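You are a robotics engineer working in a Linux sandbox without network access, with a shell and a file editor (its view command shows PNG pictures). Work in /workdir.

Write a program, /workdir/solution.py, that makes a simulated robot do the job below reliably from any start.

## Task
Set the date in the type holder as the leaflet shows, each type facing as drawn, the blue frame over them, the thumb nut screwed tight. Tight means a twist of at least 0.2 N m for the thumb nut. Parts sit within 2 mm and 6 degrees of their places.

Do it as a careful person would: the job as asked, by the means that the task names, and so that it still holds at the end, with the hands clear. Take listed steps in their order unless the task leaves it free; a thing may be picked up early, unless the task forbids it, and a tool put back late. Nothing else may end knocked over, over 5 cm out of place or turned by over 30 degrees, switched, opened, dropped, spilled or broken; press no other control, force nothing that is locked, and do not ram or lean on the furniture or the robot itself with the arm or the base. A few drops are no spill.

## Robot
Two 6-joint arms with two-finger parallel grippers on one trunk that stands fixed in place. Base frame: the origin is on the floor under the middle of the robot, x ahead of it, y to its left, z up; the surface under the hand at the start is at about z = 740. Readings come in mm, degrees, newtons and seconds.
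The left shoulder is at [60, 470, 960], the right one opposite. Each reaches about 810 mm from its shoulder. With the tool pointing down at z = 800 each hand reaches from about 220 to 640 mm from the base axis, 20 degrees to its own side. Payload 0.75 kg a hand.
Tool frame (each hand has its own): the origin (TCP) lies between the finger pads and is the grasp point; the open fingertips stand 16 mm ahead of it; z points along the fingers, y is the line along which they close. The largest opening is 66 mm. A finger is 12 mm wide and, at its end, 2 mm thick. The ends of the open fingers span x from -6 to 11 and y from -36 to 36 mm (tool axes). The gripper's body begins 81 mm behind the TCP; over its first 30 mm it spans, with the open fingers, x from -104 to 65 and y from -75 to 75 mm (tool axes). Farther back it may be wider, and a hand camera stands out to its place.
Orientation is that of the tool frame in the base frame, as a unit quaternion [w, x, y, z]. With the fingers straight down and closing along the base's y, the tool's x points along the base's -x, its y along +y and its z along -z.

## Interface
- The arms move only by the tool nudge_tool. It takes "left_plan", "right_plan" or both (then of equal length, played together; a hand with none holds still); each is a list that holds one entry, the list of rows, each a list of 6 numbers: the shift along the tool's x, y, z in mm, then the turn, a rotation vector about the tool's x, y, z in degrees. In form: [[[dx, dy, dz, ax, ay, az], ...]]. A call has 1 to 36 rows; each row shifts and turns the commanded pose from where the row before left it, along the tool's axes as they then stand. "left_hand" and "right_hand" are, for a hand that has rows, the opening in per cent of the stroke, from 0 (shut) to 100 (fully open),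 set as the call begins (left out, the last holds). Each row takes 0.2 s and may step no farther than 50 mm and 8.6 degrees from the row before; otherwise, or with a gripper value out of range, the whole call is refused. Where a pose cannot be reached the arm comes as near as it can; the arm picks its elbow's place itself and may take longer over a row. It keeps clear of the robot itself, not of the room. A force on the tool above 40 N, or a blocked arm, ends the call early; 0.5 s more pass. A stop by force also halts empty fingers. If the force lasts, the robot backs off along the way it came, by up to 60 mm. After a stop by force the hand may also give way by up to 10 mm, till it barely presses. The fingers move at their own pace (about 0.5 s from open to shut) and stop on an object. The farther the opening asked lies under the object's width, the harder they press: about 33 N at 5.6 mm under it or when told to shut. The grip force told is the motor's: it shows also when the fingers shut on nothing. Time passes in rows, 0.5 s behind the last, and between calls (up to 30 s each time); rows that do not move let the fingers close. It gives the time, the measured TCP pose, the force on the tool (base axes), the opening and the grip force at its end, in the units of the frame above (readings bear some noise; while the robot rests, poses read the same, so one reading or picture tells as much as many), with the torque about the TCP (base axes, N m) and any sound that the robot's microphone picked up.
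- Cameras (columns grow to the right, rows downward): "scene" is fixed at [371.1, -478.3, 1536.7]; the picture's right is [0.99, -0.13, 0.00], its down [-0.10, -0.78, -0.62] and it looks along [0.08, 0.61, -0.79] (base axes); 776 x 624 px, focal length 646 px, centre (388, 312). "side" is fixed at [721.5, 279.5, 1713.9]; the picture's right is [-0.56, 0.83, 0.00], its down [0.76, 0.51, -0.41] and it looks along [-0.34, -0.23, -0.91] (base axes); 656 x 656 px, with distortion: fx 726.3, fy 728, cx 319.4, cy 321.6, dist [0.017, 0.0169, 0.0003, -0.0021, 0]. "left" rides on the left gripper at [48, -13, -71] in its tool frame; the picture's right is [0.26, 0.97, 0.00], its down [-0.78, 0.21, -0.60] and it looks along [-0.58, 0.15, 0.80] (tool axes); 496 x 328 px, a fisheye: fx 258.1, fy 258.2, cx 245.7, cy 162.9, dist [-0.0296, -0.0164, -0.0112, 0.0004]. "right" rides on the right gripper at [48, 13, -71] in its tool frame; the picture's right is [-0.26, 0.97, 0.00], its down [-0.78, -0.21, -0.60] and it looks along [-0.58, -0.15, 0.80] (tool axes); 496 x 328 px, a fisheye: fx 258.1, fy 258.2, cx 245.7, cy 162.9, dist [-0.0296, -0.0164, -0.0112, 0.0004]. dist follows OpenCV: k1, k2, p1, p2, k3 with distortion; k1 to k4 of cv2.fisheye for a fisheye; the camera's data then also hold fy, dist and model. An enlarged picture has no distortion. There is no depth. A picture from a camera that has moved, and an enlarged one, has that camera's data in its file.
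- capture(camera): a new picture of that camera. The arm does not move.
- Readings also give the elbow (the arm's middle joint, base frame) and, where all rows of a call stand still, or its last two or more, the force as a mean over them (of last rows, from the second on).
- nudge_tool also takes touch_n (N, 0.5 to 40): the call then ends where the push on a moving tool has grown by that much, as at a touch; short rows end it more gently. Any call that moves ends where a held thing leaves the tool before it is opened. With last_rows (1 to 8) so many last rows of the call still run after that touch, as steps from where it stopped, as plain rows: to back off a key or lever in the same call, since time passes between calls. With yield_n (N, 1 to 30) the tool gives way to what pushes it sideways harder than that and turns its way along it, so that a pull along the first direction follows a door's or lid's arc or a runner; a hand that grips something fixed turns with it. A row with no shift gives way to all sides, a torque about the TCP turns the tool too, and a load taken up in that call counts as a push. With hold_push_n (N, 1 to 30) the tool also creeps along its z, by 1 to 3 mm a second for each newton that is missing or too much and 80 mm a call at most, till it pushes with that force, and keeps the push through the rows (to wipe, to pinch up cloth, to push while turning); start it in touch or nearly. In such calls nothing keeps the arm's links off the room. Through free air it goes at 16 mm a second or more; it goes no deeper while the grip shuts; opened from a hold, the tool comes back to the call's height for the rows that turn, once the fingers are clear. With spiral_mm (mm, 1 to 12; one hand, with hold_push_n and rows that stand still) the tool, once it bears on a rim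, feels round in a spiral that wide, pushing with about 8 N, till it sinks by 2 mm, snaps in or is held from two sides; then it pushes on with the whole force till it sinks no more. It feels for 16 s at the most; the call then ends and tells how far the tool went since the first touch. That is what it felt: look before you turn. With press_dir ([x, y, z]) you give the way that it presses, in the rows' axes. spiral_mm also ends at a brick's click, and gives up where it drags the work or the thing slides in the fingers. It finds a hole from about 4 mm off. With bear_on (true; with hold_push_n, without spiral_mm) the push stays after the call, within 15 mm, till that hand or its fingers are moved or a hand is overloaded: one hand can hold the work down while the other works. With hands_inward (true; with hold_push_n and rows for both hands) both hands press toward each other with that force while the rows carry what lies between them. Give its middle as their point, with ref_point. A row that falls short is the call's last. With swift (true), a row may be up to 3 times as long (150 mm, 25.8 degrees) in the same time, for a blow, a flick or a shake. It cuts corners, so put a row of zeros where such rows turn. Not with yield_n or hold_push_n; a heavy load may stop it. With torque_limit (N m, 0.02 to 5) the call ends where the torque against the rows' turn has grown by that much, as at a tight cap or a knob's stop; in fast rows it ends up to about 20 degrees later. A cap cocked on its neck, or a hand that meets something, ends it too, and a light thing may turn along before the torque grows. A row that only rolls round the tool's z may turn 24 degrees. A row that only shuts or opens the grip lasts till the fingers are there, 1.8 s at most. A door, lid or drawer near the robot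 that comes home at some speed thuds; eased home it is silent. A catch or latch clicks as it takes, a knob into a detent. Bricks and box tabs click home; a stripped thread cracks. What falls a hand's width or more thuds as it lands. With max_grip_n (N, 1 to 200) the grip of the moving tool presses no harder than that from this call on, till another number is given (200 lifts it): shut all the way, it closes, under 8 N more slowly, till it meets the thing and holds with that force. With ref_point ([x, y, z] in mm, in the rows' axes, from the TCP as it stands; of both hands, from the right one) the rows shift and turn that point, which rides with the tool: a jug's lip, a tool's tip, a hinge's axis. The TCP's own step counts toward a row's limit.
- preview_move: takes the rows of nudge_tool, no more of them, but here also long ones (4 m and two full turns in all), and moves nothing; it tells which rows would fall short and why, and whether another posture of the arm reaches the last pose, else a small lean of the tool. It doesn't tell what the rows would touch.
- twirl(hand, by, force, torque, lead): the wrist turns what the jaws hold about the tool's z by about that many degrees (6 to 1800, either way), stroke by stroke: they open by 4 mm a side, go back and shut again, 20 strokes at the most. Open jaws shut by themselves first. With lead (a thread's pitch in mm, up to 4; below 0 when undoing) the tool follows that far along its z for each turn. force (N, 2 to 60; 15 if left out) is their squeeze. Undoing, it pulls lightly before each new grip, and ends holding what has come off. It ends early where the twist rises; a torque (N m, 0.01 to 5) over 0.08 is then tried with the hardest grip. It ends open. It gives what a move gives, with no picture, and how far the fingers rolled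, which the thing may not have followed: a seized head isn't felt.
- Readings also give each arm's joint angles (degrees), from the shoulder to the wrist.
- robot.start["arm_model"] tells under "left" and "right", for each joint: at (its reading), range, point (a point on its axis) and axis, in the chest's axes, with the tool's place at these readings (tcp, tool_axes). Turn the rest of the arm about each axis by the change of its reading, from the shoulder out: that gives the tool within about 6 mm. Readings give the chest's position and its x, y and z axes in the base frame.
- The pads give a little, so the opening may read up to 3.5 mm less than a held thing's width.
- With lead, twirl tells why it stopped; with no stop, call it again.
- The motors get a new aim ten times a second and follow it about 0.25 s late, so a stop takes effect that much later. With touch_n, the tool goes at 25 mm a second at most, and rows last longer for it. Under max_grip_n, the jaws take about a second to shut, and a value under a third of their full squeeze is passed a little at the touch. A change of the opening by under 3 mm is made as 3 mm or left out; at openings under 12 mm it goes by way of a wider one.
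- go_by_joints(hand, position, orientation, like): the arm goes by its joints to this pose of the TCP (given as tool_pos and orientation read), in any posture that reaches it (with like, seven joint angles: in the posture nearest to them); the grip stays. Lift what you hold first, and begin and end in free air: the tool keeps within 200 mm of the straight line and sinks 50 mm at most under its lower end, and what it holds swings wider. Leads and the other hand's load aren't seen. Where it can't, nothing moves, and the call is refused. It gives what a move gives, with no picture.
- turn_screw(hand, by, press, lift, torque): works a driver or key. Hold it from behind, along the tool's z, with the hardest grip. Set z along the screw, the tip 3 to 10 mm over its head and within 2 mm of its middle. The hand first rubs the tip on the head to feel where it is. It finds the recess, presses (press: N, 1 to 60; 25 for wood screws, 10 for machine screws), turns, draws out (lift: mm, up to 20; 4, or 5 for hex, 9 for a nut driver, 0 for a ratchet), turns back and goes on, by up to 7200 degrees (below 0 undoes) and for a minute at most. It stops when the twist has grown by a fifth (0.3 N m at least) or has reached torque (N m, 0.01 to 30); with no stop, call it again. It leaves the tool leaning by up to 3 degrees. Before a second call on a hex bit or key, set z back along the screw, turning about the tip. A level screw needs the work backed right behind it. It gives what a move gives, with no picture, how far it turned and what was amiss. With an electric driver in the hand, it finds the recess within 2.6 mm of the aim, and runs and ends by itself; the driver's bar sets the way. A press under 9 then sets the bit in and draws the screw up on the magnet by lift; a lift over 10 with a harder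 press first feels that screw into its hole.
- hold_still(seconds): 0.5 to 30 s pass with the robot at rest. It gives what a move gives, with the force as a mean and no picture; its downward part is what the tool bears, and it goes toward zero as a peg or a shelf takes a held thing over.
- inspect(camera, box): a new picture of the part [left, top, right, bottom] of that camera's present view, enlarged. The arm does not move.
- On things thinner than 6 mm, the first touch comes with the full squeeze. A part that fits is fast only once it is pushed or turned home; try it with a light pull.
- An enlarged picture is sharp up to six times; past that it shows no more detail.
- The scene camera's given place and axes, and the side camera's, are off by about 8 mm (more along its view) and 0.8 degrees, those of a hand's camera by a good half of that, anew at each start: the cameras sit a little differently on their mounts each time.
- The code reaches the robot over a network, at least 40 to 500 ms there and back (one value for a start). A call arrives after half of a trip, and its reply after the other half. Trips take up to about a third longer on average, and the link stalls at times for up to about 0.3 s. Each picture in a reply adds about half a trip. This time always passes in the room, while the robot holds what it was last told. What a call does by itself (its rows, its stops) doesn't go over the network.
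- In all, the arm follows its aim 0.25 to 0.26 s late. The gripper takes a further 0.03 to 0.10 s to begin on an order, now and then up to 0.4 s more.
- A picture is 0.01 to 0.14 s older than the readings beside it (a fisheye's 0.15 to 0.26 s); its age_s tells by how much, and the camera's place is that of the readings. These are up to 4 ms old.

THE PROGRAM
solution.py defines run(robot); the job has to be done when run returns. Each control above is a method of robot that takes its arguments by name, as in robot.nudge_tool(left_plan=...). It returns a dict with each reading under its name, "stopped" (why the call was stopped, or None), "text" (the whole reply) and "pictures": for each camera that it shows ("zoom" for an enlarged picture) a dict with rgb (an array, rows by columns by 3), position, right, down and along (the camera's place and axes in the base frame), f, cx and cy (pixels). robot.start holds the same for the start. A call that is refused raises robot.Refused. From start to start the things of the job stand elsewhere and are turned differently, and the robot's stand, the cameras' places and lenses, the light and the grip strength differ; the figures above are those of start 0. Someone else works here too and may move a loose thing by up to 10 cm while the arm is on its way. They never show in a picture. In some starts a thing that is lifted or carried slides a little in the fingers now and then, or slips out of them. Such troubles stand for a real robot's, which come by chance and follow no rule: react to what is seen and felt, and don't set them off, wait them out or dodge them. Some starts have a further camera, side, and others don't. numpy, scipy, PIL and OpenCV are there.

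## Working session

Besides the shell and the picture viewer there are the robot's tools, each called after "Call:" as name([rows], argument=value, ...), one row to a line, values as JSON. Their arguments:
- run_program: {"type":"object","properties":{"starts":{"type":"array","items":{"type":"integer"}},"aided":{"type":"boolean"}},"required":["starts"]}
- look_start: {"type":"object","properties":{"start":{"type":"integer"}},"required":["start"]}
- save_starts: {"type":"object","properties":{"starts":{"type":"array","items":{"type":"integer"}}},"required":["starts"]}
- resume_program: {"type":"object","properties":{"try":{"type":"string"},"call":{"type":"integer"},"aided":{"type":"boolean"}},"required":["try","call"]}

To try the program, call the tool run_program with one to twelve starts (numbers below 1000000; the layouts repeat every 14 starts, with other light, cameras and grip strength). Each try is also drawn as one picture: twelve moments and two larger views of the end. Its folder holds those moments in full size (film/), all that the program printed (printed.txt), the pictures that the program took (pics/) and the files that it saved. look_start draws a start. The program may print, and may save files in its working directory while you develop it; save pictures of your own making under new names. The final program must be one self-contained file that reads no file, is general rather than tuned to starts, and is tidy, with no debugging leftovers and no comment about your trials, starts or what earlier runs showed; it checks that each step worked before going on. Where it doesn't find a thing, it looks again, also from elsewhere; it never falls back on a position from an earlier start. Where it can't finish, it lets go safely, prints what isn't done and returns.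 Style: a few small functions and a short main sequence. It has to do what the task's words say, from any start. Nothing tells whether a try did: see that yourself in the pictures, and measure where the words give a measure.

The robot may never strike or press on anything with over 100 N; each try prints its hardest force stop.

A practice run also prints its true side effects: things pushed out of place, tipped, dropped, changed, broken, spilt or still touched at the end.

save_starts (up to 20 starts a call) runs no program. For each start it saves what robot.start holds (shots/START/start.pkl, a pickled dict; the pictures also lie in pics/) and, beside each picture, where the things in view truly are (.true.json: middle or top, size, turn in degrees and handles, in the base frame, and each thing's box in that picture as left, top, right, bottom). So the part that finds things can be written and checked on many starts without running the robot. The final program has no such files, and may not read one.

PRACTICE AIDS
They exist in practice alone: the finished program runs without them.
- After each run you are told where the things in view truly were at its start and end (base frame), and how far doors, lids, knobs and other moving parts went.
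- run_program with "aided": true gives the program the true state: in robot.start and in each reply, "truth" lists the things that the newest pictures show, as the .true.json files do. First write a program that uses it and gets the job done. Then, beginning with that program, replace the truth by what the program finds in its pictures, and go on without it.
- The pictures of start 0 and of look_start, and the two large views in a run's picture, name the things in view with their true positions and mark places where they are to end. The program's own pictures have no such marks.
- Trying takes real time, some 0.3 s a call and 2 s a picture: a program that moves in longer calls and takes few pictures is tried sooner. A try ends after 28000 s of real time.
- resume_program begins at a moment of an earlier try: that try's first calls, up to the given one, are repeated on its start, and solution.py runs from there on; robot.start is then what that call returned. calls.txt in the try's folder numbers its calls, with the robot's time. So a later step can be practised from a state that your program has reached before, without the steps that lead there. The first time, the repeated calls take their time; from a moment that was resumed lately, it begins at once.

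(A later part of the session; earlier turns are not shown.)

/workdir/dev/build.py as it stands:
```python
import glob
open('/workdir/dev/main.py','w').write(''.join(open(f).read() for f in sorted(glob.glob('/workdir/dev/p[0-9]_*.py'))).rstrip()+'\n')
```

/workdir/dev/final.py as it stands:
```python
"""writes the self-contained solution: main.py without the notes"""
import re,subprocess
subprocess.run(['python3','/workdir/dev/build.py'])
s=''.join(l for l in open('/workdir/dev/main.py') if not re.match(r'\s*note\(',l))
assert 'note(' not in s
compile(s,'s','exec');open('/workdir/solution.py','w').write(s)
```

```bash
cd /workdir/dev; (for s in "0 1 2 3" "4 5 6" "7 8 9 10" "11 12 13"; do ./py t6.py $s > /tmp/t6_$(echo $s | tr -d ' ').txt 2>&1 & done; wait); cat /tmp/t6_0123.txt /tmp/t6_456.txt /tmp/t6_78910.txt /tmp/t6_111213.txt; cat ../solution.py; nproc
```

```text
0 41s V27/0 V33/20 2R38/10/10 7L19/0/0 1~R31/10/10 1L15/0/0 2~R60/30/30 2L19/0/0 K~R4/0/0 KL1/0/0 FRL20/0/0 NU~L104/30/30 NUL23/0/0!19
1 38s V22/0 V45/40 2L19/0/0!12 7~R25/0/0 7L19/0/0 1~R26/0/0 1L15/0/0 2~R29/0/0 2L19/0/0 K~R68/50/50 KL1/0/0 FRL20/0/0 NU~L53/10/10 NUL16/0/0
2 11s V24/0 V36/40 2~R34/20/20 2L1/0/0 7~R37/0/0 7L20/0/0 1~L94/50/50 1L15/0/0 2~R34/0/0 2L20/0/0 KR34/20/20 FRL20/0/0 NUL18/0/0
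3 19s V23/0 V54/40 2~R9/0/0 2L1/0/0 7~R33/10/10 7L19/0/0 1~R40/10/10!25 1L15/0/0 2~R30/0/0 2L19/0/0 K~R17/0/0 KL5/0/0!26 FRL20/0/0 NU~R67/20/20 NUL16/0/0
4 33s V26/0 V26/0 2R1/0/0 7~L50/40/40 7L19/0/0 1R21/0/0!24 2R27/0/0!24 KR8/0/0!24 FRL26/0/0!24 NU~L81/30/30 NUR12/0/0
5 25s V23/0 V35/40 2L1/0/0 7L44/10/10 1~L62/30/30 1L15/0/0 2~R47/30/30 2L19/0/0 K~R7/0/0 KL1/0/0 FRL20/0/0 shDRAGL4/0/0[-30. -14.   0.] NUL12/0/0
6 21s V24/0 V63/40 2~R26/20/20!27 2L1/0/0 7~R24/0/0 7L19/0/0 1L19/0/0 2~L46/40/40 2L19/0/0 KL20/0/0!12 FRL20/0/0 NUL77/0/0!19
7 22s V34/20 V27/0 2R1/0/0 7~L55/40/40 7R21/0/0 1~R47/40/40 1R15/0/0 2R19/0/0 K~R36/40/40 KR1/0/0 FRL73/20/20 NUL17/0/0
8 41s V25/0 V43/20 2~R31/20/20 2L1/0/0 7~R51/30/30!30 7L19/0/0 1L48/20/20 2~R33/0/0!29 2L22/0/0 K~R41/40/40 KL1/0/0 FRL20/0/0 NU~L69/20/20 NUL17/0/0
9 23s V27/0 V43/20 2R22/0/0 7~R66/40/40!29 7R29/0/0 1R26/0/0 2~R46/20/20 2L22/0/0 KR19/0/0 FRL20/0/0 NU~L83/20/20 NUR24/0/0
10 10s V23/0 V64/40 2L1/0/0 7~R28/0/0 7L19/0/0 1~R21/0/0 1L15/0/0 2L43/10/10!18 K~R18/10/10 KL1/0/0 FRL20/0/0 NUL22/0/0!20
11 30s V36/40 V53/40 shDRAGL53/30/30[-170.   69.   12.] 2~R13/0/0 2L1/0/0 7~R26/0/0 7L19/0/0 1~R50/40/40 1L15/0/0 2~R161/50/50 2L19/0/0 K~R5/0/0 KL1/0/0 FRL23/0/0 NUL19/0/0
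12 19s V27/0 V33/20 2~R23/20/20 2R1/0/0 7R21/0/0 1R28/10/10 2~L78/40/40 2L19/0/0 KR62/20/20 FRL60/20/20 NUL23/0/0!19
13 30s V45/40 V27/0 2R17/10/10 7~R58/30/30!26 7R31/10/10 1R15/0/0 2R19/0/0 KR26/0/0!11 shDRAGR21/0/0[-80.  85.  36.] FRL51/2/3 NUL17/0/0
import sys;sys.path.insert(0,'/workdir/dev')
from wrap import *
def run(robot):
    main.run(Spy(robot))
2
```

```bash
cd /workdir/dev; python3 final.py; wc ../solution.py; sed -n 1,120p ../solution.py
```

```text
 1652 11000 82530 ../solution.py
"""Sets the date 27.12 K in the type holder, lays the blue frame over it and tightens the thumb nut.

Lengths are in mm and angles in degrees; poses are 4 x 4 matrices in the base frame. The fixed cameras
find the parts roughly. Each grasp and each fit is steered by the hand's camera, which matches the
parts' edges to the shapes below. Parts that lie badly or far away are first set down in a better place.
"""
import collections
import contextlib
import functools
import itertools
from typing import NamedTuple

import cv2
import numpy as np
from scipy.spatial import ConvexHull
from scipy.spatial.transform import Rotation

TABLE, SIDE = 740.0, 380.0  # the table's height; how far to each side there is room to work
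UP = np.array([0.0, 0.0, 1.0])
# The leaflet's types in the order of its steps: the glyph and its pocket's place along the holder.
DATE = (("2", 44.5), ("7", 26.0), ("1", -1.05), ("2", -19.6), ("K", -44.6))
POCKET_FLOOR, FRAME_SEAT, NUT_SEAT, NUT_START, STUD_TOP, STUD_X = 12.0, 25.0, 30.0, 37.7, 41.3, 88.0
PITCH = 1.25
TIGHT, ENOUGH = 0.38, 0.24  # the twist in N m that the nut is given if the grip holds; the least that counts


class Failed(Exception):
    """A step did not work; the message says which."""


# ---------------------------------------------------------------- poses

def turn(x=0.0, y=0.0, z=0.0):
    T = np.eye(4)
    T[:3, :3] = Rotation.from_rotvec([x, y, z], degrees=True).as_matrix()
    return T


def shift(x=0.0, y=0.0, z=0.0):
    T = np.eye(4)
    T[:3, 3] = x, y, z
    return T


def as_pose(v):
    return shift(*v[:3]) @ turn(*v[3:])


def as_vector(T):
    return np.r_[T[:3, 3], Rotation.from_matrix(T[:3, :3]).as_rotvec(degrees=True)]


def carry(T, points):
    """Points (n x 3) moved by a pose, or by each of many poses."""
    return np.asarray(points, float) @ np.swapaxes(T[..., :3, :3], -1, -2) + T[..., None, :3, 3]


def placed(T, point):
    """The pose T with its origin put at a point."""
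    return shift(*(point - T[:3, 3])) @ T


def about(point, rotation):
    """A turn about a point."""
    return shift(*point) @ rotation @ shift(*-point)


def swing(a, b):
    """The shortest turn that takes direction a to direction b."""
    axis = np.cross(a, b)
    return turn(*unit(axis) * np.degrees(np.arctan2(norm(axis), np.dot(a, b))))


def levelled(T, point):
    """The pose turned about a point till the axis nearest to the vertical is vertical."""
    axis = max(np.vstack([T[:3, :3].T, -T[:3, :3].T]), key=lambda way: way[2])
    return about(point, swing(axis, UP)) @ T


def apart(A, B):
    """The distance and the angle between two poses."""
    v = as_vector(inv(A) @ B)
    return norm(v[:3]), norm(v[3:])


def norm(v):
    return np.linalg.norm(v, axis=-1)


def unit(v):
    return v / (norm(v)[..., None] + 1e-12)


inv = np.linalg.inv


# ---------------------------------------------------------------- shapes of the things

def line(*points):
    return list(zip(points, points[1:]))


def rectangle(x0, x1, y0, y1, z):
    return line((x0, y0, z), (x1, y0, z), (x1, y1, z), (x0, y1, z), (x0, y0, z))


def box_edges(x0, x1, y0, y1, z0, z1):
    posts = [((x, y, z0), (x, y, z1)) for x in (x0, x1) for y in (y0, y1)]
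    return rectangle(x0, x1, y0, y1, z0) + rectangle(x0, x1, y0, y1, z1) + posts


def box(x0, x1, y0, y1, z0, z1):
    return np.array(list(itertools.product((x0, x1), (y0, y1), (z0, z1))), float)


def arc(x, y, radius, start=0, end=360, steps=16):
    angles = np.radians(np.linspace(start, end, steps + 1))
    return list(zip(x + radius * np.cos(angles), y + radius * np.sin(angles)))
```

Call:
run_program(starts=[142,143,144,145,146,147,148,149,150,151,152,153])

```text
start 142: the program ran to its end; ended at 967 s after 479 calls; force stops 0; side effects: none; picture: runs/049_start142/film.png
truly, at the start (base frame, mm): type holder middle [425.0, 73.0, 761.0], turned 32.0 degrees; figure one type middle [602.0, 17.0, 755.0], turned -12.0 degrees; letter kay type middle [410.0, -174.0, 755.0], turned -169.0 degrees; figure two type middle [674.0, -308.0, 755.0], turned 83.0 degrees; figure seven type middle [515.0, -122.0, 755.0], turned 102.0 degrees; figure two type middle [318.0, -144.0, 755.0], turned -2.0 degrees; blue clamp frame middle [604.0, 285.0, 758.0], turned -91.0 degrees; thumb nut middle [467.0, 247.0, 746.0], turned -150.0 degrees; figure five type middle [476.0, -176.0, 763.0], turned -90.0 degrees; type board middle [505.0, -245.0, 744.0], turned -90.0 degrees; figure three type middle [534.0, -245.0, 763.0], turned -90.0 degrees; frame rest middle [604.0, 285.0, 748.0], turned -91.0 degrees
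truly, at the end (base frame, mm): type holder middle [350.0, 38.0, 761.0], turned 43.0 degrees; figure one type middle [373.0, 60.0, 767.0], turned 42.0 degrees; letter kay type middle [341.0, 30.0, 767.0], turned 42.0 degrees; figure two type middle [406.0, 91.0, 767.0], turned 43.0 degrees; figure seven type middle [393.0, 78.0, 767.0], turned 43.0 degrees; figure two type middle [360.0, 47.0, 767.0], turned 43.0 degrees; blue clamp frame middle [374.0, 60.0, 768.0], turned 43.0 degrees; thumb nut middle [439.0, 120.0, 776.0], turned 85.0 degrees
Setback: a part is not where it was.
The date is set, the frame is on and the nut is tight.

start 143: the program ran to its end; ended at 1260 s after 578 calls; force stops 0; side effects: none; picture: runs/049_start143/film.png
truly, at the start (base frame, mm): type holder middle [338.0, 169.0, 761.0], turned 61.0 degrees; figure one type middle [621.0, -396.0, 755.0], turned -112.0 degrees; letter kay type middle [419.0, -416.0, 755.0], turned -76.0 degrees; figure two type middle [391.0, -262.0, 755.0], turned -138.0 degrees; figure seven type middle [554.0, -157.0, 755.0], turned -73.0 degrees; figure two type middle [454.0, -370.0, 763.0], turned -28.0 degrees; blue clamp frame middle [576.0, 237.0, 758.0], turned -100.0 degrees; thumb nut middle [508.0, -12.0, 746.0], turned 127.0 degrees; figure five type middle [456.0, -220.0, 763.0], turned -84.0 degrees; frame rest middle [576.0, 237.0, 748.0], turned -100.0 degrees; figure three type middle [521.0, -282.0, 763.0], turned -84.0 degrees; type board middle [492.0, -285.0, 744.0], turned -84.0 degrees; blue dosing cup middle [515.0, 470.0, 758.0], turned -90.0 degrees; blue dosing cup middle [440.0, 515.0, 758.0], turned -90.0 degrees; steel hopper middle [625.0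, 450.0, 786.0], turned -90.0 degrees; date type leaflet middle [755.0, -130.0, 873.0], turned -94.0 degrees
truly, at the end (base frame, mm): type holder middle [333.0, 172.0, 761.0], turned 65.0 degrees; figure one type middle [346.0, 201.0, 767.0], turned 65.0 degrees; letter kay type middle [328.0, 161.0, 767.0], turned 65.0 degrees; figure two type middle [338.0, 184.0, 767.0], turned 66.0 degrees; figure seven type middle [357.0, 225.0, 767.0], turned 65.0 degrees; figure two type middle [365.0, 242.0, 767.0], turned 65.0 degrees; blue clamp frame middle [347.0, 201.0, 768.0], turned -115.0 degrees; thumb nut middle [383.0, 282.0, 776.0], turned -99.0 degrees; figure five type middle [456.0, -220.0, 763.0], turned -84.0 degrees; type board middle [492.0, -285.0, 744.0], turned -84.0 degrees
Setback: a part is not where it was.
The date is set, the frame is on and the nut is tight.

start 144: the program ran to its end; ended at 1190 s after 578 calls; force stops 0; side effects: none; picture: runs/049_start144/film.png
truly, at the start (base frame, mm): type holder middle [314.0, 30.0, 761.0], turned -70.0 degrees; figure one type middle [392.0, -282.0, 755.0], turned -47.0 degrees; letter kay type middle [315.0, -251.0, 755.0], turned 9.0 degrees; figure two type middle [476.0, -405.0, 755.0], turned -103.0 degrees; figure seven type middle [553.0, 25.0, 755.0], turned 87.0 degrees; figure two type middle [417.0, -102.0, 755.0], turned -111.0 degrees; blue clamp frame middle [482.0, 244.0, 758.0], turned -59.0 degrees; thumb nut middle [604.0, 89.0, 746.0], turned 114.0 degrees; figure five type middle [476.0, -176.0, 763.0], turned -90.0 degrees; type board middle [505.0, -245.0, 744.0], turned -90.0 degrees; figure three type middle [534.0, -245.0, 763.0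], turned -90.0 degrees; frame rest middle [482.0, 244.0, 748.0], turned -59.0 degrees
truly, at the end (base frame, mm): type holder middle [306.0, 27.0, 761.0], turned -76.0 degrees; figure one type middle [313.0, -3.0, 767.0], turned -77.0 degrees; letter kay type middle [303.0, 39.0, 767.0], turned -76.0 degrees; figure two type middle [324.0, -47.0, 767.0], turned -77.0 degrees; figure seven type middle [320.0, -30.0, 767.0], turned -76.0 degrees; figure two type middle [309.0, 15.0, 767.0], turned -76.0 degrees; blue clamp frame middle [314.0, -4.0, 768.0], turned -76.0 degrees; thumb nut middle [334.0, -90.0, 776.0], turned 151.0 degrees
Setback: the right arm was stopped: stopped in row 7 (right hand): the held thing left the tool; the commanded pose is now the measured one.
Setback: the left arm was stopped: stopped in row 7 (left hand): the held thing left the tool; the commanded pose is now the measured one.
Setback: there is no way to reach the part and its seat.
The date is set, the frame is on and the nut is tight.

start 145: the program ran to its end; ended at 1160 s after 542 calls; force stops 0; side effects: none; picture: runs/049_start145/film.png
truly, at the start (base frame, mm): type holder middle [485.0, 164.0, 761.0], turned -90.0 degrees; figure one type middle [610.0, 65.0, 755.0], turned 34.0 degrees; letter kay type middle [458.0, -165.0, 755.0], turned -150.0 degrees; figure two type middle [345.0, -30.0, 755.0], turned -138.0 degrees; figure seven type middle [562.0, 134.0, 755.0], turned 158.0 degrees; figure two type middle [647.0, -184.0, 755.0], turned 3.0 degrees; blue clamp frame middle [582.0, 358.0, 758.0], turned -104.0 degrees; thumb nut middle [382.0, 151.0, 746.0], turned 63.0 degrees; frame rest middle [582.0, 358.0, 748.0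], turned -104.0 degrees; figure five type middle [526.0, -76.0, 763.0], turned -90.0 degrees; type board middle [555.0, -145.0, 744.0], turned -90.0 degrees; figure three type middle [584.0, -145.0, 763.0], turned -90.0 degrees
truly, at the end (base frame, mm): type holder middle [447.0, 184.0, 761.0], turned -97.0 degrees; figure one type middle [444.0, 152.0, 767.0], turned -97.0 degrees; letter kay type middle [449.0, 196.0, 767.0], turned -97.0 degrees; figure two type middle [438.0, 107.0, 767.0], turned -97.0 degrees; figure seven type middle [440.0, 126.0, 767.0], turned -97.0 degrees; figure two type middle [446.0, 171.0, 767.0], turned -97.0 degrees; blue clamp frame middle [444.0, 151.0, 768.0], turned -97.0 degrees; thumb nut middle [432.0, 65.0, 776.0], turned -127.0 degrees
Setback: a part is not where it was.
The date is set, the frame is on and the nut is tight.

start 146: the program ran to its end; ended at 1586 s after 957 calls; force stops 5, the hardest at 43 N; side effects: none; picture: runs/049_start146/film.png
truly, at the start (base frame, mm): type holder middle [418.0, 153.0, 761.0], turned -178.0 degrees; figure one type middle [438.0, 33.0, 755.0], turned -66.0 degrees; letter kay type middle [297.0, -36.0, 755.0], turned -87.0 degrees; figure two type middle [616.0, -165.0, 755.0], turned -132.0 degrees; figure seven type middle [336.0, -131.0, 755.0], turned -86.0 degrees; figure two type middle [553.0, 19.0, 755.0], turned 106.0 degrees; blue clamp frame middle [440.0, 383.0, 758.0], turned -96.0 degrees; thumb nut middle [512.0, 88.0, 746.0], turned 104.0 degrees; figure five type middle [476.0, -126.0, 763.0], turned -90.0 degrees; frame rest middle [440.0, 383.0, 748.0], turned -96.0 degrees; blue dosing cup middle [515.0, 570.0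, 758.0], turned -90.0 degrees; type board middle [505.0, -195.0, 744.0], turned -90.0 degrees; figure three type middle [534.0, -195.0, 763.0], turned -90.0 degrees; steel hopper middle [625.0, 550.0, 786.0], turned -90.0 degrees; blue dosing cup middle [440.0, 615.0, 758.0], turned -90.0 degrees; blue dosing cup middle [440.0, 690.0, 758.0], turned -90.0 degrees
truly, at the end (base frame, mm): type holder middle [417.0, 152.0, 761.0], turned -178.0 degrees; figure one type middle [438.0, 33.0, 755.0], turned -66.0 degrees; letter kay type middle [297.0, -36.0, 755.0], turned -87.0 degrees; figure two type middle [345.0, 241.0, 755.0], turned -98.0 degrees; figure seven type middle [336.0, -131.0, 755.0], turned -86.0 degrees; figure two type middle [338.0, 142.0, 771.0], turned -88.0 degrees; blue clamp frame middle [440.0, 383.0, 758.0], turned -96.0 degrees; thumb nut middle [512.0, 88.0, 746.0], turned 104.0 degrees; frame rest middle [440.0, 383.0, 748.0], turned -96.0 degrees
Setback: a part is not where it was.
Setback: the left arm was stopped: stopped in row 20 (left hand): the held thing left the tool; the commanded pose is now the measured one.
Setback: the fingers did not close on the part as planned.
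Setback: the hand did not come to rest over the holder.
Setback: the left arm was stopped: stopped in row 2 (left hand): the force on the tool passed its limit at 43 N (the readings are from after the stop); the commanded pose is now the measured one.
Setback: the left arm was stopped: stopped in row 1 (left hand): the held thing left the tool; the commanded pose is now the measured one.
Setback: the left arm was stopped: stopped in row 3 (left hand): the force on the tool passed its limit at 43 N (the readings are from after the stop); the commanded pose is now the measured one.
Setback: the left arm was stopped: stopped in row 3 (left hand): the force on the tool passed its limit at 40 N (the readings are from after the stop); the commanded pose is now the measured one.
Setback: the hand did not come to rest over the holder.
Setback: the hand did not come to rest over the holder.
Setback: the hand did not come to rest over the holder.
Setback: the left arm was stopped: stopped in row 9 (left hand): the force on the tool passed its limit at 42 N (the readings are from after the stop); the commanded pose is now the measured one.
Setback: the left arm was stopped: stopped in row 15 (left hand): the held thing left the tool; the commanded pose is now the measured one.
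Setback: the left arm was stopped: stopped in row 3 (left hand): the force on the tool passed its limit at 41 N (the readings are from after the stop); the commanded pose is now the measured one.
Setback: the left arm was stopped: stopped in row 6 (left hand): the held thing left the tool; the commanded pose is now the measured one.
Not done: type 2, type 7, type 1, type 2, type K, frame, thumb nut

start 147: the program ran to its end; ended at 967 s after 531 calls; force stops 0; side effects: none; picture: runs/049_start147/film.png
truly, at the start (base frame, mm): type holder middle [437.0, -65.0, 761.0], turned 173.0 degrees; figure one type middle [616.0, -64.0, 755.0], turned -126.0 degrees; letter kay type middle [720.0, -342.0, 755.0], turned -102.0 degrees; figure two type middle [417.0, -210.0, 755.0], turned 50.0 degrees; figure seven type middle [542.0, 8.0, 755.0], turned -83.0 degrees; figure two type middle [336.0, -244.0, 755.0], turned 110.0 degrees; blue clamp frame middle [567.0, 224.0, 758.0], turned -115.0 degrees; thumb nut middle [335.0, 135.0, 746.0], turned -64.0 degrees; figure five type middle [526.0, -226.0, 763.0], turned -90.0 degrees; type board middle [555.0, -295.0, 744.0], turned -90.0 degrees; figure three type middle [584.0, -295.0, 763.0], turned -90.0 degrees
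truly, at the end (base frame, mm): type holder middle [436.0, -53.0, 761.0], turned 164.0 degrees; figure one type middle [406.0, -44.0, 767.0], turned 164.0 degrees; letter kay type middle [448.0, -56.0, 767.0], turned 164.0 degrees; figure two type middle [424.0, -49.0, 767.0], turned 165.0 degrees; figure seven type middle [380.0, -37.0, 767.0], turned 164.0 degrees; figure two type middle [362.0, -32.0, 767.0], turned 164.0 degrees; blue clamp frame middle [405.0, -44.0, 768.0], turned 164.0 degrees; thumb nut middle [320.0, -20.0, 776.0], turned -54.0 degrees
Setback: a part is not where it was.
The date is set, the frame is on and the nut is tight.

start 148: the program ran to its end; ended at 1622 s after 678 calls; force stops 0; side effects: date type is still touched; picture: runs/049_start148/film.png
truly, at the start (base frame, mm): type holder middle [396.0, 105.0, 761.0], turned 49.0 degrees; figure one type middle [381.0, -76.0, 755.0], turned -99.0 degrees; letter kay type middle [594.0, -41.0, 755.0], turned 102.0 degrees; figure two type middle [306.0, -313.0, 755.0], turned 60.0 degrees; figure seven type middle [626.0, -163.0, 755.0], turned 73.0 degrees; figure two type middle [332.0, -100.0, 755.0], turned 51.0 degrees; blue clamp frame middle [504.0, 365.0, 758.0], turned -79.0 degrees; thumb nut middle [598.0, 171.0, 746.0], turned -5.0 degrees; figure five type middle [476.0, -176.0, 763.0], turned -90.0 degrees; frame rest middle [504.0, 365.0, 748.0], turned -79.0 degrees; type board middle [505.0, -245.0, 744.0], turned -90.0 degrees; figure three type middle [534.0, -245.0, 763.0], turned -90.0 degrees; blue dosing cup middle [515.0, 520.0, 758.0], turned -90.0 degrees; blue dosing cup middle [440.0, 565.0, 758.0], turned -90.0 degrees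; steel hopper middle [625.0, 500.0, 786.0], turned -90.0 degrees
truly, at the end (base frame, mm): type holder middle [396.0, 105.0, 761.0], turned 49.0 degrees; figure one type middle [82.0, 57.0, 155.0], turned -3.0 degrees; letter kay type middle [594.0, -41.0, 755.0], turned 102.0 degrees; figure two type middle [306.0, -313.0, 755.0], turned 60.0 degrees; figure seven type middle [435.0, 149.0, 767.0], turned 48.0 degrees; figure two type middle [447.0, 163.0, 767.0], turned 49.0 degrees; blue clamp frame middle [504.0, 365.0, 758.0], turned -79.0 degrees; thumb nut middle [598.0, 171.0, 746.0], turned -5.0 degrees; figure five type middle [476.0, -176.0, 763.0], turned -90.0 degrees
Setback: the left arm was stopped: stopped in row 15 (left hand): the held thing left the tool; the commanded pose is now the measured one.
Setback: a part was not found.
Setback: a part was not found.
Setback: a part was not found.
Setback: a part was not found.
Setback: a part was not found.
Setback: a part was not found.
Setback: a part was not found.
Setback: a part was not found.
Setback: a part was not found.
Setback: a part was not found.
Setback: a part was not found.
Setback: a part was not found.
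Setback: a part was not found.
Setback: a part was not found.
Setback: a part was not found.
Not done: type 1, type 2, type K, frame, thumb nut

start 149: the program ran to its end; ended at 1305 s after 641 calls; force stops 0; side effects: none; picture: runs/049_start149/film.png
truly, at the start (base frame, mm): type holder middle [364.0, 33.0, 761.0], turned -38.0 degrees; figure one type middle [378.0, -284.0, 755.0], turned -28.0 degrees; letter kay type middle [380.0, -160.0, 755.0], turned 104.0 degrees; figure two type middle [556.0, -165.0, 748.0], turned 50.0 degrees; figure seven type middle [690.0, -238.0, 755.0], turned 144.0 degrees; figure two type middle [575.0, -102.0, 755.0], turned 98.0 degrees; blue clamp frame middle [476.0, 260.0, 758.0], turned -62.0 degrees; thumb nut middle [566.0, 74.0, 746.0], turned 131.0 degrees; figure five type middle [488.0, -207.0, 763.0], turned -91.0 degrees; type board middle [516.0, -276.0, 744.0], turned -91.0 degrees; figure three type middle [545.0, -276.0, 763.0], turned -91.0 degrees; frame rest middle [476.0, 260.0, 748.0], turned -62.0 degrees
truly, at the end (base frame, mm): type holder middle [359.0, 25.0, 761.0], turned -45.0 degrees; figure one type middle [381.0, 2.0, 767.0], turned -45.0 degrees; letter kay type middle [350.0, 33.0, 767.0], turned -45.0 degrees; figure two type middle [368.0, 16.0, 767.0], turned -45.0 degrees; figure seven type middle [400.0, -17.0, 767.0], turned -45.0 degrees; figure two type middle [413.0, -29.0, 767.0], turned -45.0 degrees; blue clamp frame middle [382.0, 3.0, 768.0], turned 135.0 degrees; thumb nut middle [444.0, -60.0, 776.0], turned 86.0 degrees; frame rest middle [476.0, 260.0, 748.0], turned -62.0 degrees
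Setback: a part is not where it was.
Setback: the right arm was stopped: stopped in row 8 (right hand): the held thing left the tool; the commanded pose is now the measured one.
The date is set, the frame is on and the nut is tight.

start 150: the program ran to its end; ended at 869 s after 447 calls; force stops 0; side effects: none; picture: runs/049_start150/film.png
truly, at the start (base frame, mm): type holder middle [418.0, 161.0, 761.0], turned -179.0 degrees; figure one type middle [410.0, -216.0, 755.0], turned -26.0 degrees; letter kay type middle [611.0, -264.0, 755.0], turned 32.0 degrees; figure two type middle [391.0, 65.0, 755.0], turned 106.0 degrees; figure seven type middle [474.0, -290.0, 755.0], turned -112.0 degrees; figure two type middle [289.0, -66.0, 755.0], turned -143.0 degrees; blue clamp frame middle [536.0, 398.0, 758.0], turned -77.0 degrees; thumb nut middle [440.0, 47.0, 746.0], turned -106.0 degrees; figure five type middle [476.0, -76.0, 763.0], turned -90.0 degrees; type board middle [505.0, -145.0, 744.0], turned -90.0 degrees; figure three type middle [534.0, -145.0, 763.0], turned -90.0 degrees; frame rest middle [536.0, 398.0, 748.0], turned -77.0 degrees
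truly, at the end (base frame, mm): type holder middle [417.0, 165.0, 761.0], turned 178.0 degrees; figure one type middle [386.0, 166.0, 767.0], turned 178.0 degrees; letter kay type middle [429.0, 165.0, 767.0], turned 178.0 degrees; figure two type middle [340.0, 167.0, 767.0], turned 178.0 degrees; figure seven type middle [359.0, 167.0, 767.0], turned 178.0 degrees; figure two type middle [404.0, 165.0, 767.0], turned 178.0 degrees; blue clamp frame middle [385.0, 166.0, 768.0], turned -2.0 degrees; thumb nut middle [296.0, 169.0, 776.0], turned 57.0 degrees
The date is set, the frame is on and the nut is tight.

start 151: the program ran to its end; ended at 1077 s after 531 calls; force stops 0; side effects: none; picture: runs/049_start151/film.png
truly, at the start (base frame, mm): type holder middle [560.0, 44.0, 761.0], turned -13.0 degrees; figure one type middle [614.0, -46.0, 755.0], turned 31.0 degrees; letter kay type middle [435.0, -98.0, 755.0], turned -99.0 degrees; figure two type middle [473.0, -401.0, 755.0], turned 85.0 degrees; figure seven type middle [415.0, -235.0, 755.0], turned 119.0 degrees; figure two type middle [762.0, -324.0, 755.0], turned 146.0 degrees; blue clamp frame middle [609.0, 291.0, 758.0], turned -108.0 degrees; thumb nut middle [414.0, 241.0, 746.0], turned 116.0 degrees; figure five type middle [576.0, -226.0, 763.0], turned -90.0 degrees; type board middle [605.0, -295.0, 744.0], turned -90.0 degrees; frame rest middle [609.0, 291.0, 748.0], turned -108.0 degrees; figure three type middle [634.0, -295.0, 763.0], turned -90.0 degrees
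truly, at the end (base frame, mm): type holder middle [406.0, 146.0, 761.0], turned 10.0 degrees; figure one type middle [437.0, 151.0, 767.0], turned 10.0 degrees; letter kay type middle [394.0, 143.0, 767.0], turned 10.0 degrees; figure two type middle [482.0, 159.0, 767.0], turned 10.0 degrees; figure seven type middle [464.0, 156.0, 767.0], turned 10.0 degrees; figure two type middle [418.0, 148.0, 767.0], turned 10.0 degrees; blue clamp frame middle [438.0, 151.0, 768.0], turned -170.0 degrees; thumb nut middle [525.0, 166.0, 776.0], turned 53.0 degrees
The date is set, the frame is on and the nut is tight.

start 152: the program ran to its end; ended at 1108 s after 552 calls; force stops 0; side effects: none; picture: runs/049_start152/film.png
truly, at the start (base frame, mm): type holder middle [415.0, 31.0, 761.0], turned -158.0 degrees; figure one type middle [493.0, -136.0, 755.0], turned -7.0 degrees; letter kay type middle [396.0, -214.0, 755.0], turned -149.0 degrees; figure two type middle [664.0, -353.0, 755.0], turned 86.0 degrees; figure seven type middle [329.0, -255.0, 755.0], turned -103.0 degrees; figure two type middle [615.0, 28.0, 755.0], turned -117.0 degrees; blue clamp frame middle [611.0, 197.0, 758.0], turned -81.0 degrees; thumb nut middle [480.0, 219.0, 746.0], turned 110.0 degrees; figure five type middle [526.0, -226.0, 763.0], turned -90.0 degrees; figure three type middle [584.0, -295.0, 763.0], turned -90.0 degrees; type board middle [555.0, -295.0, 744.0], turned -90.0 degrees; frame rest middle [611.0, 197.0, 748.0], turned -81.0 degrees
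truly, at the end (base frame, mm): type holder middle [415.0, 31.0, 761.0], turned -158.0 degrees; figure one type middle [386.0, 20.0, 767.0], turned -158.0 degrees; letter kay type middle [426.0, 35.0, 767.0], turned -158.0 degrees; figure two type middle [344.0, 3.0, 767.0], turned -158.0 degrees; figure seven type middle [361.0, 9.0, 767.0], turned -158.0 degrees; figure two type middle [403.0, 26.0, 767.0], turned -158.0 degrees; blue clamp frame middle [643.0, 200.0, 751.0], turned -81.0 degrees; thumb nut middle [480.0, 219.0, 746.0], turned 110.0 degrees
Setback: the fingers did not close on the part as planned.
Setback: there is no way to reach the part and its seat.
Setback: a part is not where it was.
Setback: there is no way to reach the part and its seat.
Setback: there is no way to reach the part and its seat.
Setback: there is no way to reach the part and its seat.
Setback: a part is not where it was.
Setback: the left arm was stopped: stopped in row 36 (left hand): the arm was blocked; the commanded pose is now the measured one.
Setback: there is no way to reach the part and its seat.
Setback: the fingers did not close on the part as planned.
Setback: there is no way to reach the part and its seat.
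Setback: there is no way to reach the part and its seat.
Setback: there is no way to reach the part and its seat.
Setback: there is no way to reach the part and its seat.
Setback: there is no way to reach the part and its seat.
Setback: there is no way to reach the part and its seat.
Setback: there is no way to reach the part and its seat.
Not done: frame, thumb nut

start 153: the program ran to its end; ended at 948 s after 493 calls; force stops 0; side effects: none; picture: runs/049_start153/film.png
truly, at the start (base frame, mm): type holder middle [441.0, -80.0, 761.0], turned 7.0 degrees; figure one type middle [487.0, -427.0, 755.0], turned -7.0 degrees; letter kay type middle [290.0, -452.0, 755.0], turned 126.0 degrees; figure two type middle [378.0, -166.0, 755.0], turned 11.0 degrees; figure seven type middle [620.0, -132.0, 755.0], turned -26.0 degrees; figure two type middle [462.0, -160.0, 755.0], turned -139.0 degrees; blue clamp frame middle [568.0, 164.0, 758.0], turned -118.0 degrees; thumb nut middle [448.0, 263.0, 746.0], turned -135.0 degrees; figure three type middle [534.0, -295.0, 763.0], turned -90.0 degrees; type board middle [505.0, -295.0, 744.0], turned -90.0 degrees; figure five type middle [476.0, -226.0, 763.0], turned -90.0 degrees; frame rest middle [568.0, 164.0, 748.0], turned -118.0 degrees
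truly, at the end (base frame, mm): type holder middle [334.0, -4.0, 761.0], turned 45.0 degrees; figure one type middle [356.0, 19.0, 767.0], turned 45.0 degrees; letter kay type middle [325.0, -12.0, 767.0], turned 45.0 degrees; figure two type middle [343.0, 5.0, 767.0], turned 46.0 degrees; figure seven type middle [375.0, 38.0, 767.0], turned 45.0 degrees; figure two type middle [388.0, 51.0, 767.0], turned 45.0 degrees; blue clamp frame middle [357.0, 19.0, 768.0], turned -135.0 degrees; thumb nut middle [418.0, 82.0, 776.0], turned -150.0 degrees; figure five type middle [476.0, -226.0, 763.0], turned -90.0 degrees
Setback: a part is not where it was.
The date is set, the frame is on and the nut is tight.
```

View /workdir/runs/049_start146/film.png

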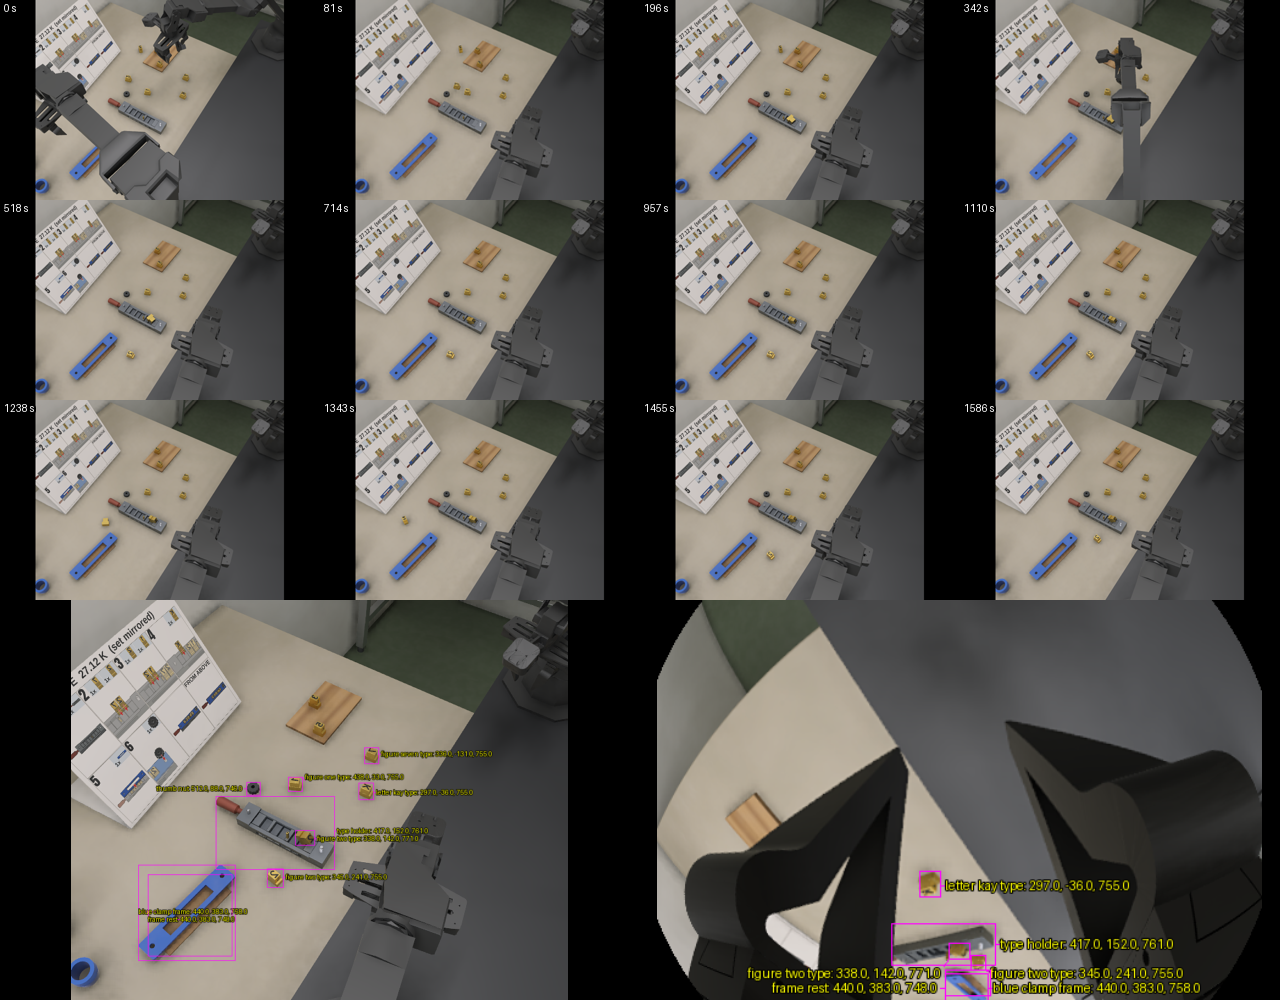

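```bash
cd /workdir/dev; cat p3_arm.py; ls ../runs/049_start146 ../runs/049_start146/pics | head -30; ls ../runs/049_start146/pics | wc -l
```

```text
# ---------------------------------------------------------------- the arms

SHOULDER = {"left": np.array([60.0, 470.0, 960.0]), "right": np.array([60.0, -470.0, 960.0])}
UPPER_ARM, ARM_BEND, FOREARM, HAND = 305.9, 11.31, 300.0, 199.8
LOWEST_ELBOW = (302.0, 48.0)  # out from the shoulder and above it
JOINT_LOW, JOINT_HIGH = np.array([-174, -103, 12, -173, 5, -174]), np.array([174, 70, 176, 173, 125, 174])
STICTION = np.array([0.27, 0.65, 0.35, 0.05, 0.0, 0.35])  # how far a motor's aim must lead before its joint moves
LEARNING = np.array([0.3, 0.4, 0.3, 0.1, 0.1, 0.2])  # the share of a joint's miss that is taken to last
STROKE, TIP = 66.0, 16.0


def tool_pose(side, q):
    """The tool's pose for six joint angles: swivel, shoulder, elbow, roll, pitch, roll."""
    upper = shift(*SHOULDER[side]) @ turn(z=q[0]) @ turn(y=q[1] + ARM_BEND) @ shift(z=UPPER_ARM)
    fore = upper @ turn(y=q[2] - ARM_BEND) @ shift(z=FOREARM)
    return fore @ turn(z=q[3]) @ turn(y=q[4]) @ turn(z=q[5]) @ shift(z=HAND)


def joints(side, T):
    """The joint angles for one tool pose or many. A pose too far away gives the stretched arm."""
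    x, y, z = np.moveaxis(T[..., :3, 3] - HAND * T[..., :3, 2] - SHOULDER[side], -1, 0)
    d = np.clip(np.sqrt(x * x + y * y + z * z), 20, UPPER_ARM + FOREARM - 0.01)
    swivel = np.arctan2(y, x)
    upper = np.arctan2(np.hypot(x, y), z) - np.arccos((UPPER_ARM ** 2 + d * d - FOREARM ** 2) / (2 * UPPER_ARM * d))
    elbow = np.arccos((d * d - UPPER_ARM ** 2 - FOREARM ** 2) / (2 * UPPER_ARM * FOREARM))
    fore = Rotation.from_euler("ZY", np.stack([swivel, upper + elbow], -1).reshape(-1, 2)).as_matrix()
    M = np.swapaxes(fore, 1, 2).reshape(*x.shape, 3, 3) @ T[..., :3, :3]
    wrist = (np.arctan2(M[..., 1, 2], M[..., 0, 2]), np.arccos(np.clip(M[..., 2, 2], -1, 1)),
             np.arctan2(M[..., 2, 1], -M[..., 2, 0]))
    return np.degrees(np.stack([swivel, upper, elbow, *wrist], -1)) + [0, -ARM_BEND, ARM_BEND, 0, 0, 0]


def leeway(side, T):
    """By how many degrees the joints keep within their range at these poses, and by how many mm the wrist in reach."""
    q = joints(side, T)
    spare = np.minimum(q - JOINT_LOW, JOINT_HIGH - q)
    wrist = T[..., :3, 3] - HAND * T[..., :3, 2] - SHOULDER[side]
    reach = FOREARM - np.hypot(norm(wrist[..., :2]) - LOWEST_ELBOW[0], wrist[..., 2] - LOWEST_ELBOW[1])
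    return np.minimum(spare[..., [0, 2, 3, 4, 5]].min(-1), reach)


class Arm:
    """One arm with its hand and camera. It moves by the readings, corrected by a bearing on the holder."""

    def __init__(self, robot, side):
        self.robot, self.side, self.reply = robot, side, robot.start
        self.twist, self.offset = np.eye(4), np.zeros(3)  # take the tool's pose as read to the true one
        self.forget()
        self.load = self.origin = None  # the thing in the fingers, with its pose in the tool's frame; where it was taken
        self.setbacks = collections.Counter()  # how often each grasp has failed in this step
        self.wide = Picture(robot.start["pictures"][side])
        self.mount = self.given_mount = inv(self.reading) @ self.wide.pose
        self.calibrated = self.parked = False

    def forget(self):
        self.drift = np.zeros(6)  # how far the joints come to rest off their aim, beyond the usual sag
        self.aim = None  # the commanded pose, while it is known
        self.landmark = None  # where the holder stood at the last bearing

    @property
    def reading(self):
        w, x, y, z = self.reply[self.side + "_orientation"]
        return as_pose(np.r_[self.reply[self.side + "_tool_pos"], Rotation.from_quat([x, y, z, w]).as_rotvec(degrees=True)])

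    def believed(self, reading):
        return placed(self.twist @ reading, reading[:3, 3] + self.offset)

    def as_read(self, poses):
        read = inv(self.twist) @ poses
        read[..., :3, 3] = poses[..., :3, 3] - self.offset
        return read

    @property
    def pose(self):
        return self.believed(self.reading)

    @property
    def q(self):
        return joints(self.side, self.reading)

    @property
    def gap(self):
        return self.reply[self.side + "_finger_gap"]

    @property
    def fingers(self):
        return Thing(finger_shape(round(self.gap)), self.pose)

    def joints_for(self, pose):
        return np.clip(joints(self.side, self.as_read(pose)), JOINT_LOW, JOINT_HIGH)

    def sag(self, q):
        reach = np.sin(np.radians([q[1] + ARM_BEND, q[1] + q[2]]))
        return self.drift + [0, 0.75 * reach[0] + 0.55 * reach[1], 0.52 * reach[1], 0, 0, 0]

    def check(self, reply):
        """Takes in the reply to a move that should not have been stopped."""
        self.reply = reply
        if reply["stopped"]:
            self.aim = None
            raise Failed(f"the {self.side} arm was stopped: {reply['stopped']}")

    def send(self, rows, **options):
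        """Runs rows of steps along the tool's axes."""
        self.parked = False
        for k in range(0, len(rows), 36):
            self.check(self.robot.nudge_tool(**{self.side + "_plan": [rows[k:k + 36]]}, **options))

    def command(self, path, **options):
        """Sends the motors' aim through a list of joint angles."""
        if self.aim is None:
            self.regain_aim()
        poses, rows = [self.aim] + [tool_pose(self.side, q) for q in path], []
        for a, b in zip(poses, poses[1:]):
            step = as_vector(inv(a) @ b)
            n = int(max(norm(step[:3]) / 45, norm(step[3:]) / 8)) + 1
            rows += [as_vector(inv(as_pose(step * k / n)) @ as_pose(step * (k + 1) / n)).tolist() for k in range(n)]
        self.send(rows, **options)
        self.aim = poses[-1]

    def regain_aim(self):
        """Makes the commanded pose a known one again, inside the joints' ranges so that the arm keeps its posture."""
        aim = tool_pose(self.side, self.q - self.sag(self.q))
        inward = unit(SHOULDER[self.side] - carry(aim, [(0, 0, -HAND)])[0])
        q = np.clip(joints(self.side, shift(*inward * 6 * (self.q[2] < 26)) @ aim), JOINT_LOW + 1, JOINT_HIGH - 1)
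        aim = tool_pose(self.side, q)
        x, y, z, w = Rotation.from_matrix(aim[:3, :3]).as_quat().tolist()
        like = np.insert(q * ([-1, 1, 1, -1, 1, -1] if self.side == "left" else 1), 2, 0).tolist()
        self.check(self.robot.go_by_joints(hand=self.side, position=aim[:3, 3].tolist(), orientation=[w, x, y, z], like=like))
        self.aim = aim

    def follow(self, path, learn=True, **options):
        """Brings the joints themselves through a list of angles, leading each by its sag and its stiction."""
        steps = np.diff([self.q] + path, axis=0)
        moving = np.abs(steps.sum(0)) > 0.04
        lead = np.where(moving, np.sign(steps[len(steps) // 2:].sum(0)) * STICTION, 0)
        self.command([q + lead - self.sag(q) for q in path], **options)
        miss = self.q - path[-1]
        if np.abs(miss).max() > 2.5:  # a row may have fallen short
            self.aim = None
        elif learn:
            self.drift = np.clip(self.drift + LEARNING * np.clip(miss, -0.6, 0.6) * moving, -1.5, 1.5)

    def relax(self):
        """Stops pressing on what the hand has met."""
        self.command([self.q - self.sag(self.q)])

    def haul(self, poses):
        """Goes through poses against friction, leading on by as much as the arm lags at the end."""
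        path = np.array([self.joints_for(pose) for pose in poses])
        self.command([q - self.sag(q) for q in path])
        for _ in range(4):
            if apart(self.pose, poses[-1])[0] > 6:
                aim, lag = joints(self.side, self.aim), path[-1] - self.q
                self.command([aim + lag * share for share in np.linspace(0.1, 0.7, 5)])
        self.relax()

    def travel(self, pose, things):
        """Moves through free air by the joints, on the lowest arch that keeps clear of the things."""
        start, end = self.q, self.joints_for(pose)
        n = int(max(apart(self.pose, pose)[0] / 22, np.abs(end - start).max() / 5)) + 3
        share = (1 - np.cos(np.linspace(0, np.pi, n + 1)))[:, None] / 2
        middle, paths = tool_pose(self.side, (start + end) / 2), []
        inward = unit((SHOULDER[self.side] - middle[:3, 3]) * [1, 1, 0])
        for up, back in ((0, 0), (25, 10), (50, 30), (90, 70), (120, 140)):
            arch = joints(self.side, shift(*(up * UP + back * inward)) @ middle) - (start + end) / 2
            path = start + (end - start) * share + arch * np.sin(np.pi * share)
            room = self.room(np.array([self.believed(tool_pose(self.side, q)) for q in path]), things)
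            paths.append((min(room.min(), min(room[0], room[-1], 28) - 2), -up, list(path[1:])))
        self.follow(max(paths)[2])

    def room(self, poses, things):
        """How far the hand and its load stay from the things at these poses."""
        room = clearance(hand_shape(round(self.gap)), poses, things)
        return np.minimum(room, clearance(self.load.shape, poses @ self.load.pose, things)) if self.load else room

    def glide(self, pose, pace=8.0, **options):
        """Moves on a straight line."""
        start = self.pose
        step = as_vector(inv(start) @ pose)
        n = int(max(norm(step[:3]) / pace, norm(step[3:]) / 4)) + 1
        self.follow([self.joints_for(start @ as_pose(step * (k + 1) / n)) for k in range(n)], **options)

    def settle(self, pose, within, point=(0, 0, TIP), tries=7):
        """Moves to a pose till a point of the tool is that near its place. The wrist alone does the last bit."""
        for _ in range(tries):
            now = self.pose
            miss = carry(pose, [point])[0] - carry(now, [point])[0]
            if norm(miss[:2]) < within and abs(miss[2]) < within + 0.7 and apart(now, pose)[1] < 0.7 + within:
                return True
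            wrist = carry(now, [(0, 0, -HAND)])[0]
            aimed = swing(pose[:3, :3] @ np.add(point, (0, 0, HAND)), carry(pose, [point])[0] - wrist) @ pose
            aimed = placed(aimed, wrist) @ shift(z=HAND)
            short = carry(aimed, [point])[0] - carry(pose, [point])[0]
            if apart(aimed, pose)[1] < 0.6 and norm(short[:2]) < within / 2 and abs(short[2]) < within + 0.7:
                self.follow([self.joints_for(aimed)])
            else:
                self.glide(pose)
        return False

    def feel_round(self):
        """Presses the load down lightly and feels round for a way in."""
        options = {self.side + "_plan": [[[0.0] * 6] * 5], "press_dir": (-self.pose[2, :3]).tolist()}
        self.reply, self.aim = self.robot.nudge_tool(hold_push_n=8, spiral_mm=4, **options), None

    def screw(self):
        """Rolls the tool on as far as the wrist goes, following the thread. Tells whether the twist rose and stopped it."""
        rows = [[0, 0, PITCH * 8 / 360, 0, 0, 8]] * int(np.clip((164 - self.q[5]) / 8, 1, 36))
        self.reply, self.aim = self.robot.nudge_tool(**{self.side + "_plan": [rows]}, torque_limit=0.2), None
        return "torque" in (self.reply["stopped"] or "")

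    def roll(self):
        """Rolls the tool on a little. Returns the twist against that, which includes the wrist's friction."""
        self.send([[0, 0, 0, 0, 0, 1.5]] * 2 + [[0] * 6] * 3)
        self.aim = None
        return -self.reading[:3, 2] @ self.reply[self.side + "_ft_torque"]

    def park(self, things):
        """Folds the arm away over the robot's stand."""
        self.travel(self.believed(tool_pose(self.side, [80 if self.side == "right" else -80, -30, 135, 0, 75, 0])), things)
        self.parked = True

    def grip(self, gap):
        """Opens or shuts the fingers where the hand is."""
        self.send([[0.0] * 6] * 5, **{self.side + "_hand": float(np.clip(100 * gap / STROKE, 0, 100))})

    def look(self, point=None, radius=None):
        """The hand camera's whole view, or that within a radius of a point, enlarged."""
        self.wide.pose = self.pose @ self.mount
        if point is None:
            return Picture(self.robot.capture(camera=self.side)["pictures"][self.side], self.wide.pose)
        return enlarge(self.robot, self.side, self.wide, point, radius)

    def calibrate(self):
        """Finds how the camera sits on its mount from the open fingertips in its picture."""
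        self.mount, open_fingers = self.given_mount, finger_shape.__wrapped__(self.gap)
        open_fingers.faces = []
        picture = self.look(carry(self.pose, [(0, 0, 8)])[0], 48)
        poses = [shift(*picture.pose[:3, 2] * d) @ self.pose for d in range(-16, 17, 2)]
        starts, shrink = slide_onto_edges(picture, open_fingers, poses, 16, keep=9)
        starts = [placed(self.pose, carry(start, [(0, 0, TIP)])[0]) @ shift(z=-TIP) for start in starts]
        seen, found = max((fit_edges(picture, open_fingers, start, (), 3 * shrink + 2, PARALLEL)
                           for start in starts), key=lambda fit: fit[1], default=(None, 0))
        if found > 0.7:
            self.mount, self.calibrated = inv(seen) @ picture.pose, found > 0.96
        note("calibrate", self.side, found)

    def register(self, seen, known):
        """Corrects the tool's pose, given that a thing at a known pose was seen at another."""
        true = known @ inv(seen) @ self.pose
        self.twist, self.offset = placed(true @ inv(self.reading), np.zeros(3)), true[:3, 3] - self.reading[:3, 3]
        STAND.pose = shift(*self.offset)


def enlarge(robot, camera, wide, point, radius):
    """An enlarged picture of what a camera shows within a radius of a point."""
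    half = np.clip(radius * wide.scale(point), wide.size[0] / 14, wide.size[1] / 2 - 1)
    middle = np.clip(wide.pixels(point), half, wide.size - half)
    corners = np.r_[middle - half, middle + half].round().astype(int).tolist()
    return Picture(robot.inspect(camera=camera, box=corners)["pictures"]["zoom"], wide.pose)


../runs/049_start146:
calls.txt
film
film.png
pics
printed.txt
solution.py

../runs/049_start146/pics:
000_left.json
000_left.png
000_right.json
000_right.png
000_scene.json
000_scene.png
000_side.json
000_side.png
002_zoom.json
002_zoom.png
007_zoom.json
007_zoom.png
011_scene.json
011_scene.png
012_zoom.json
012_zoom.png
013_zoom.json
013_zoom.png
014_zoom.json
014_zoom.png
015_zoom.json
732
```

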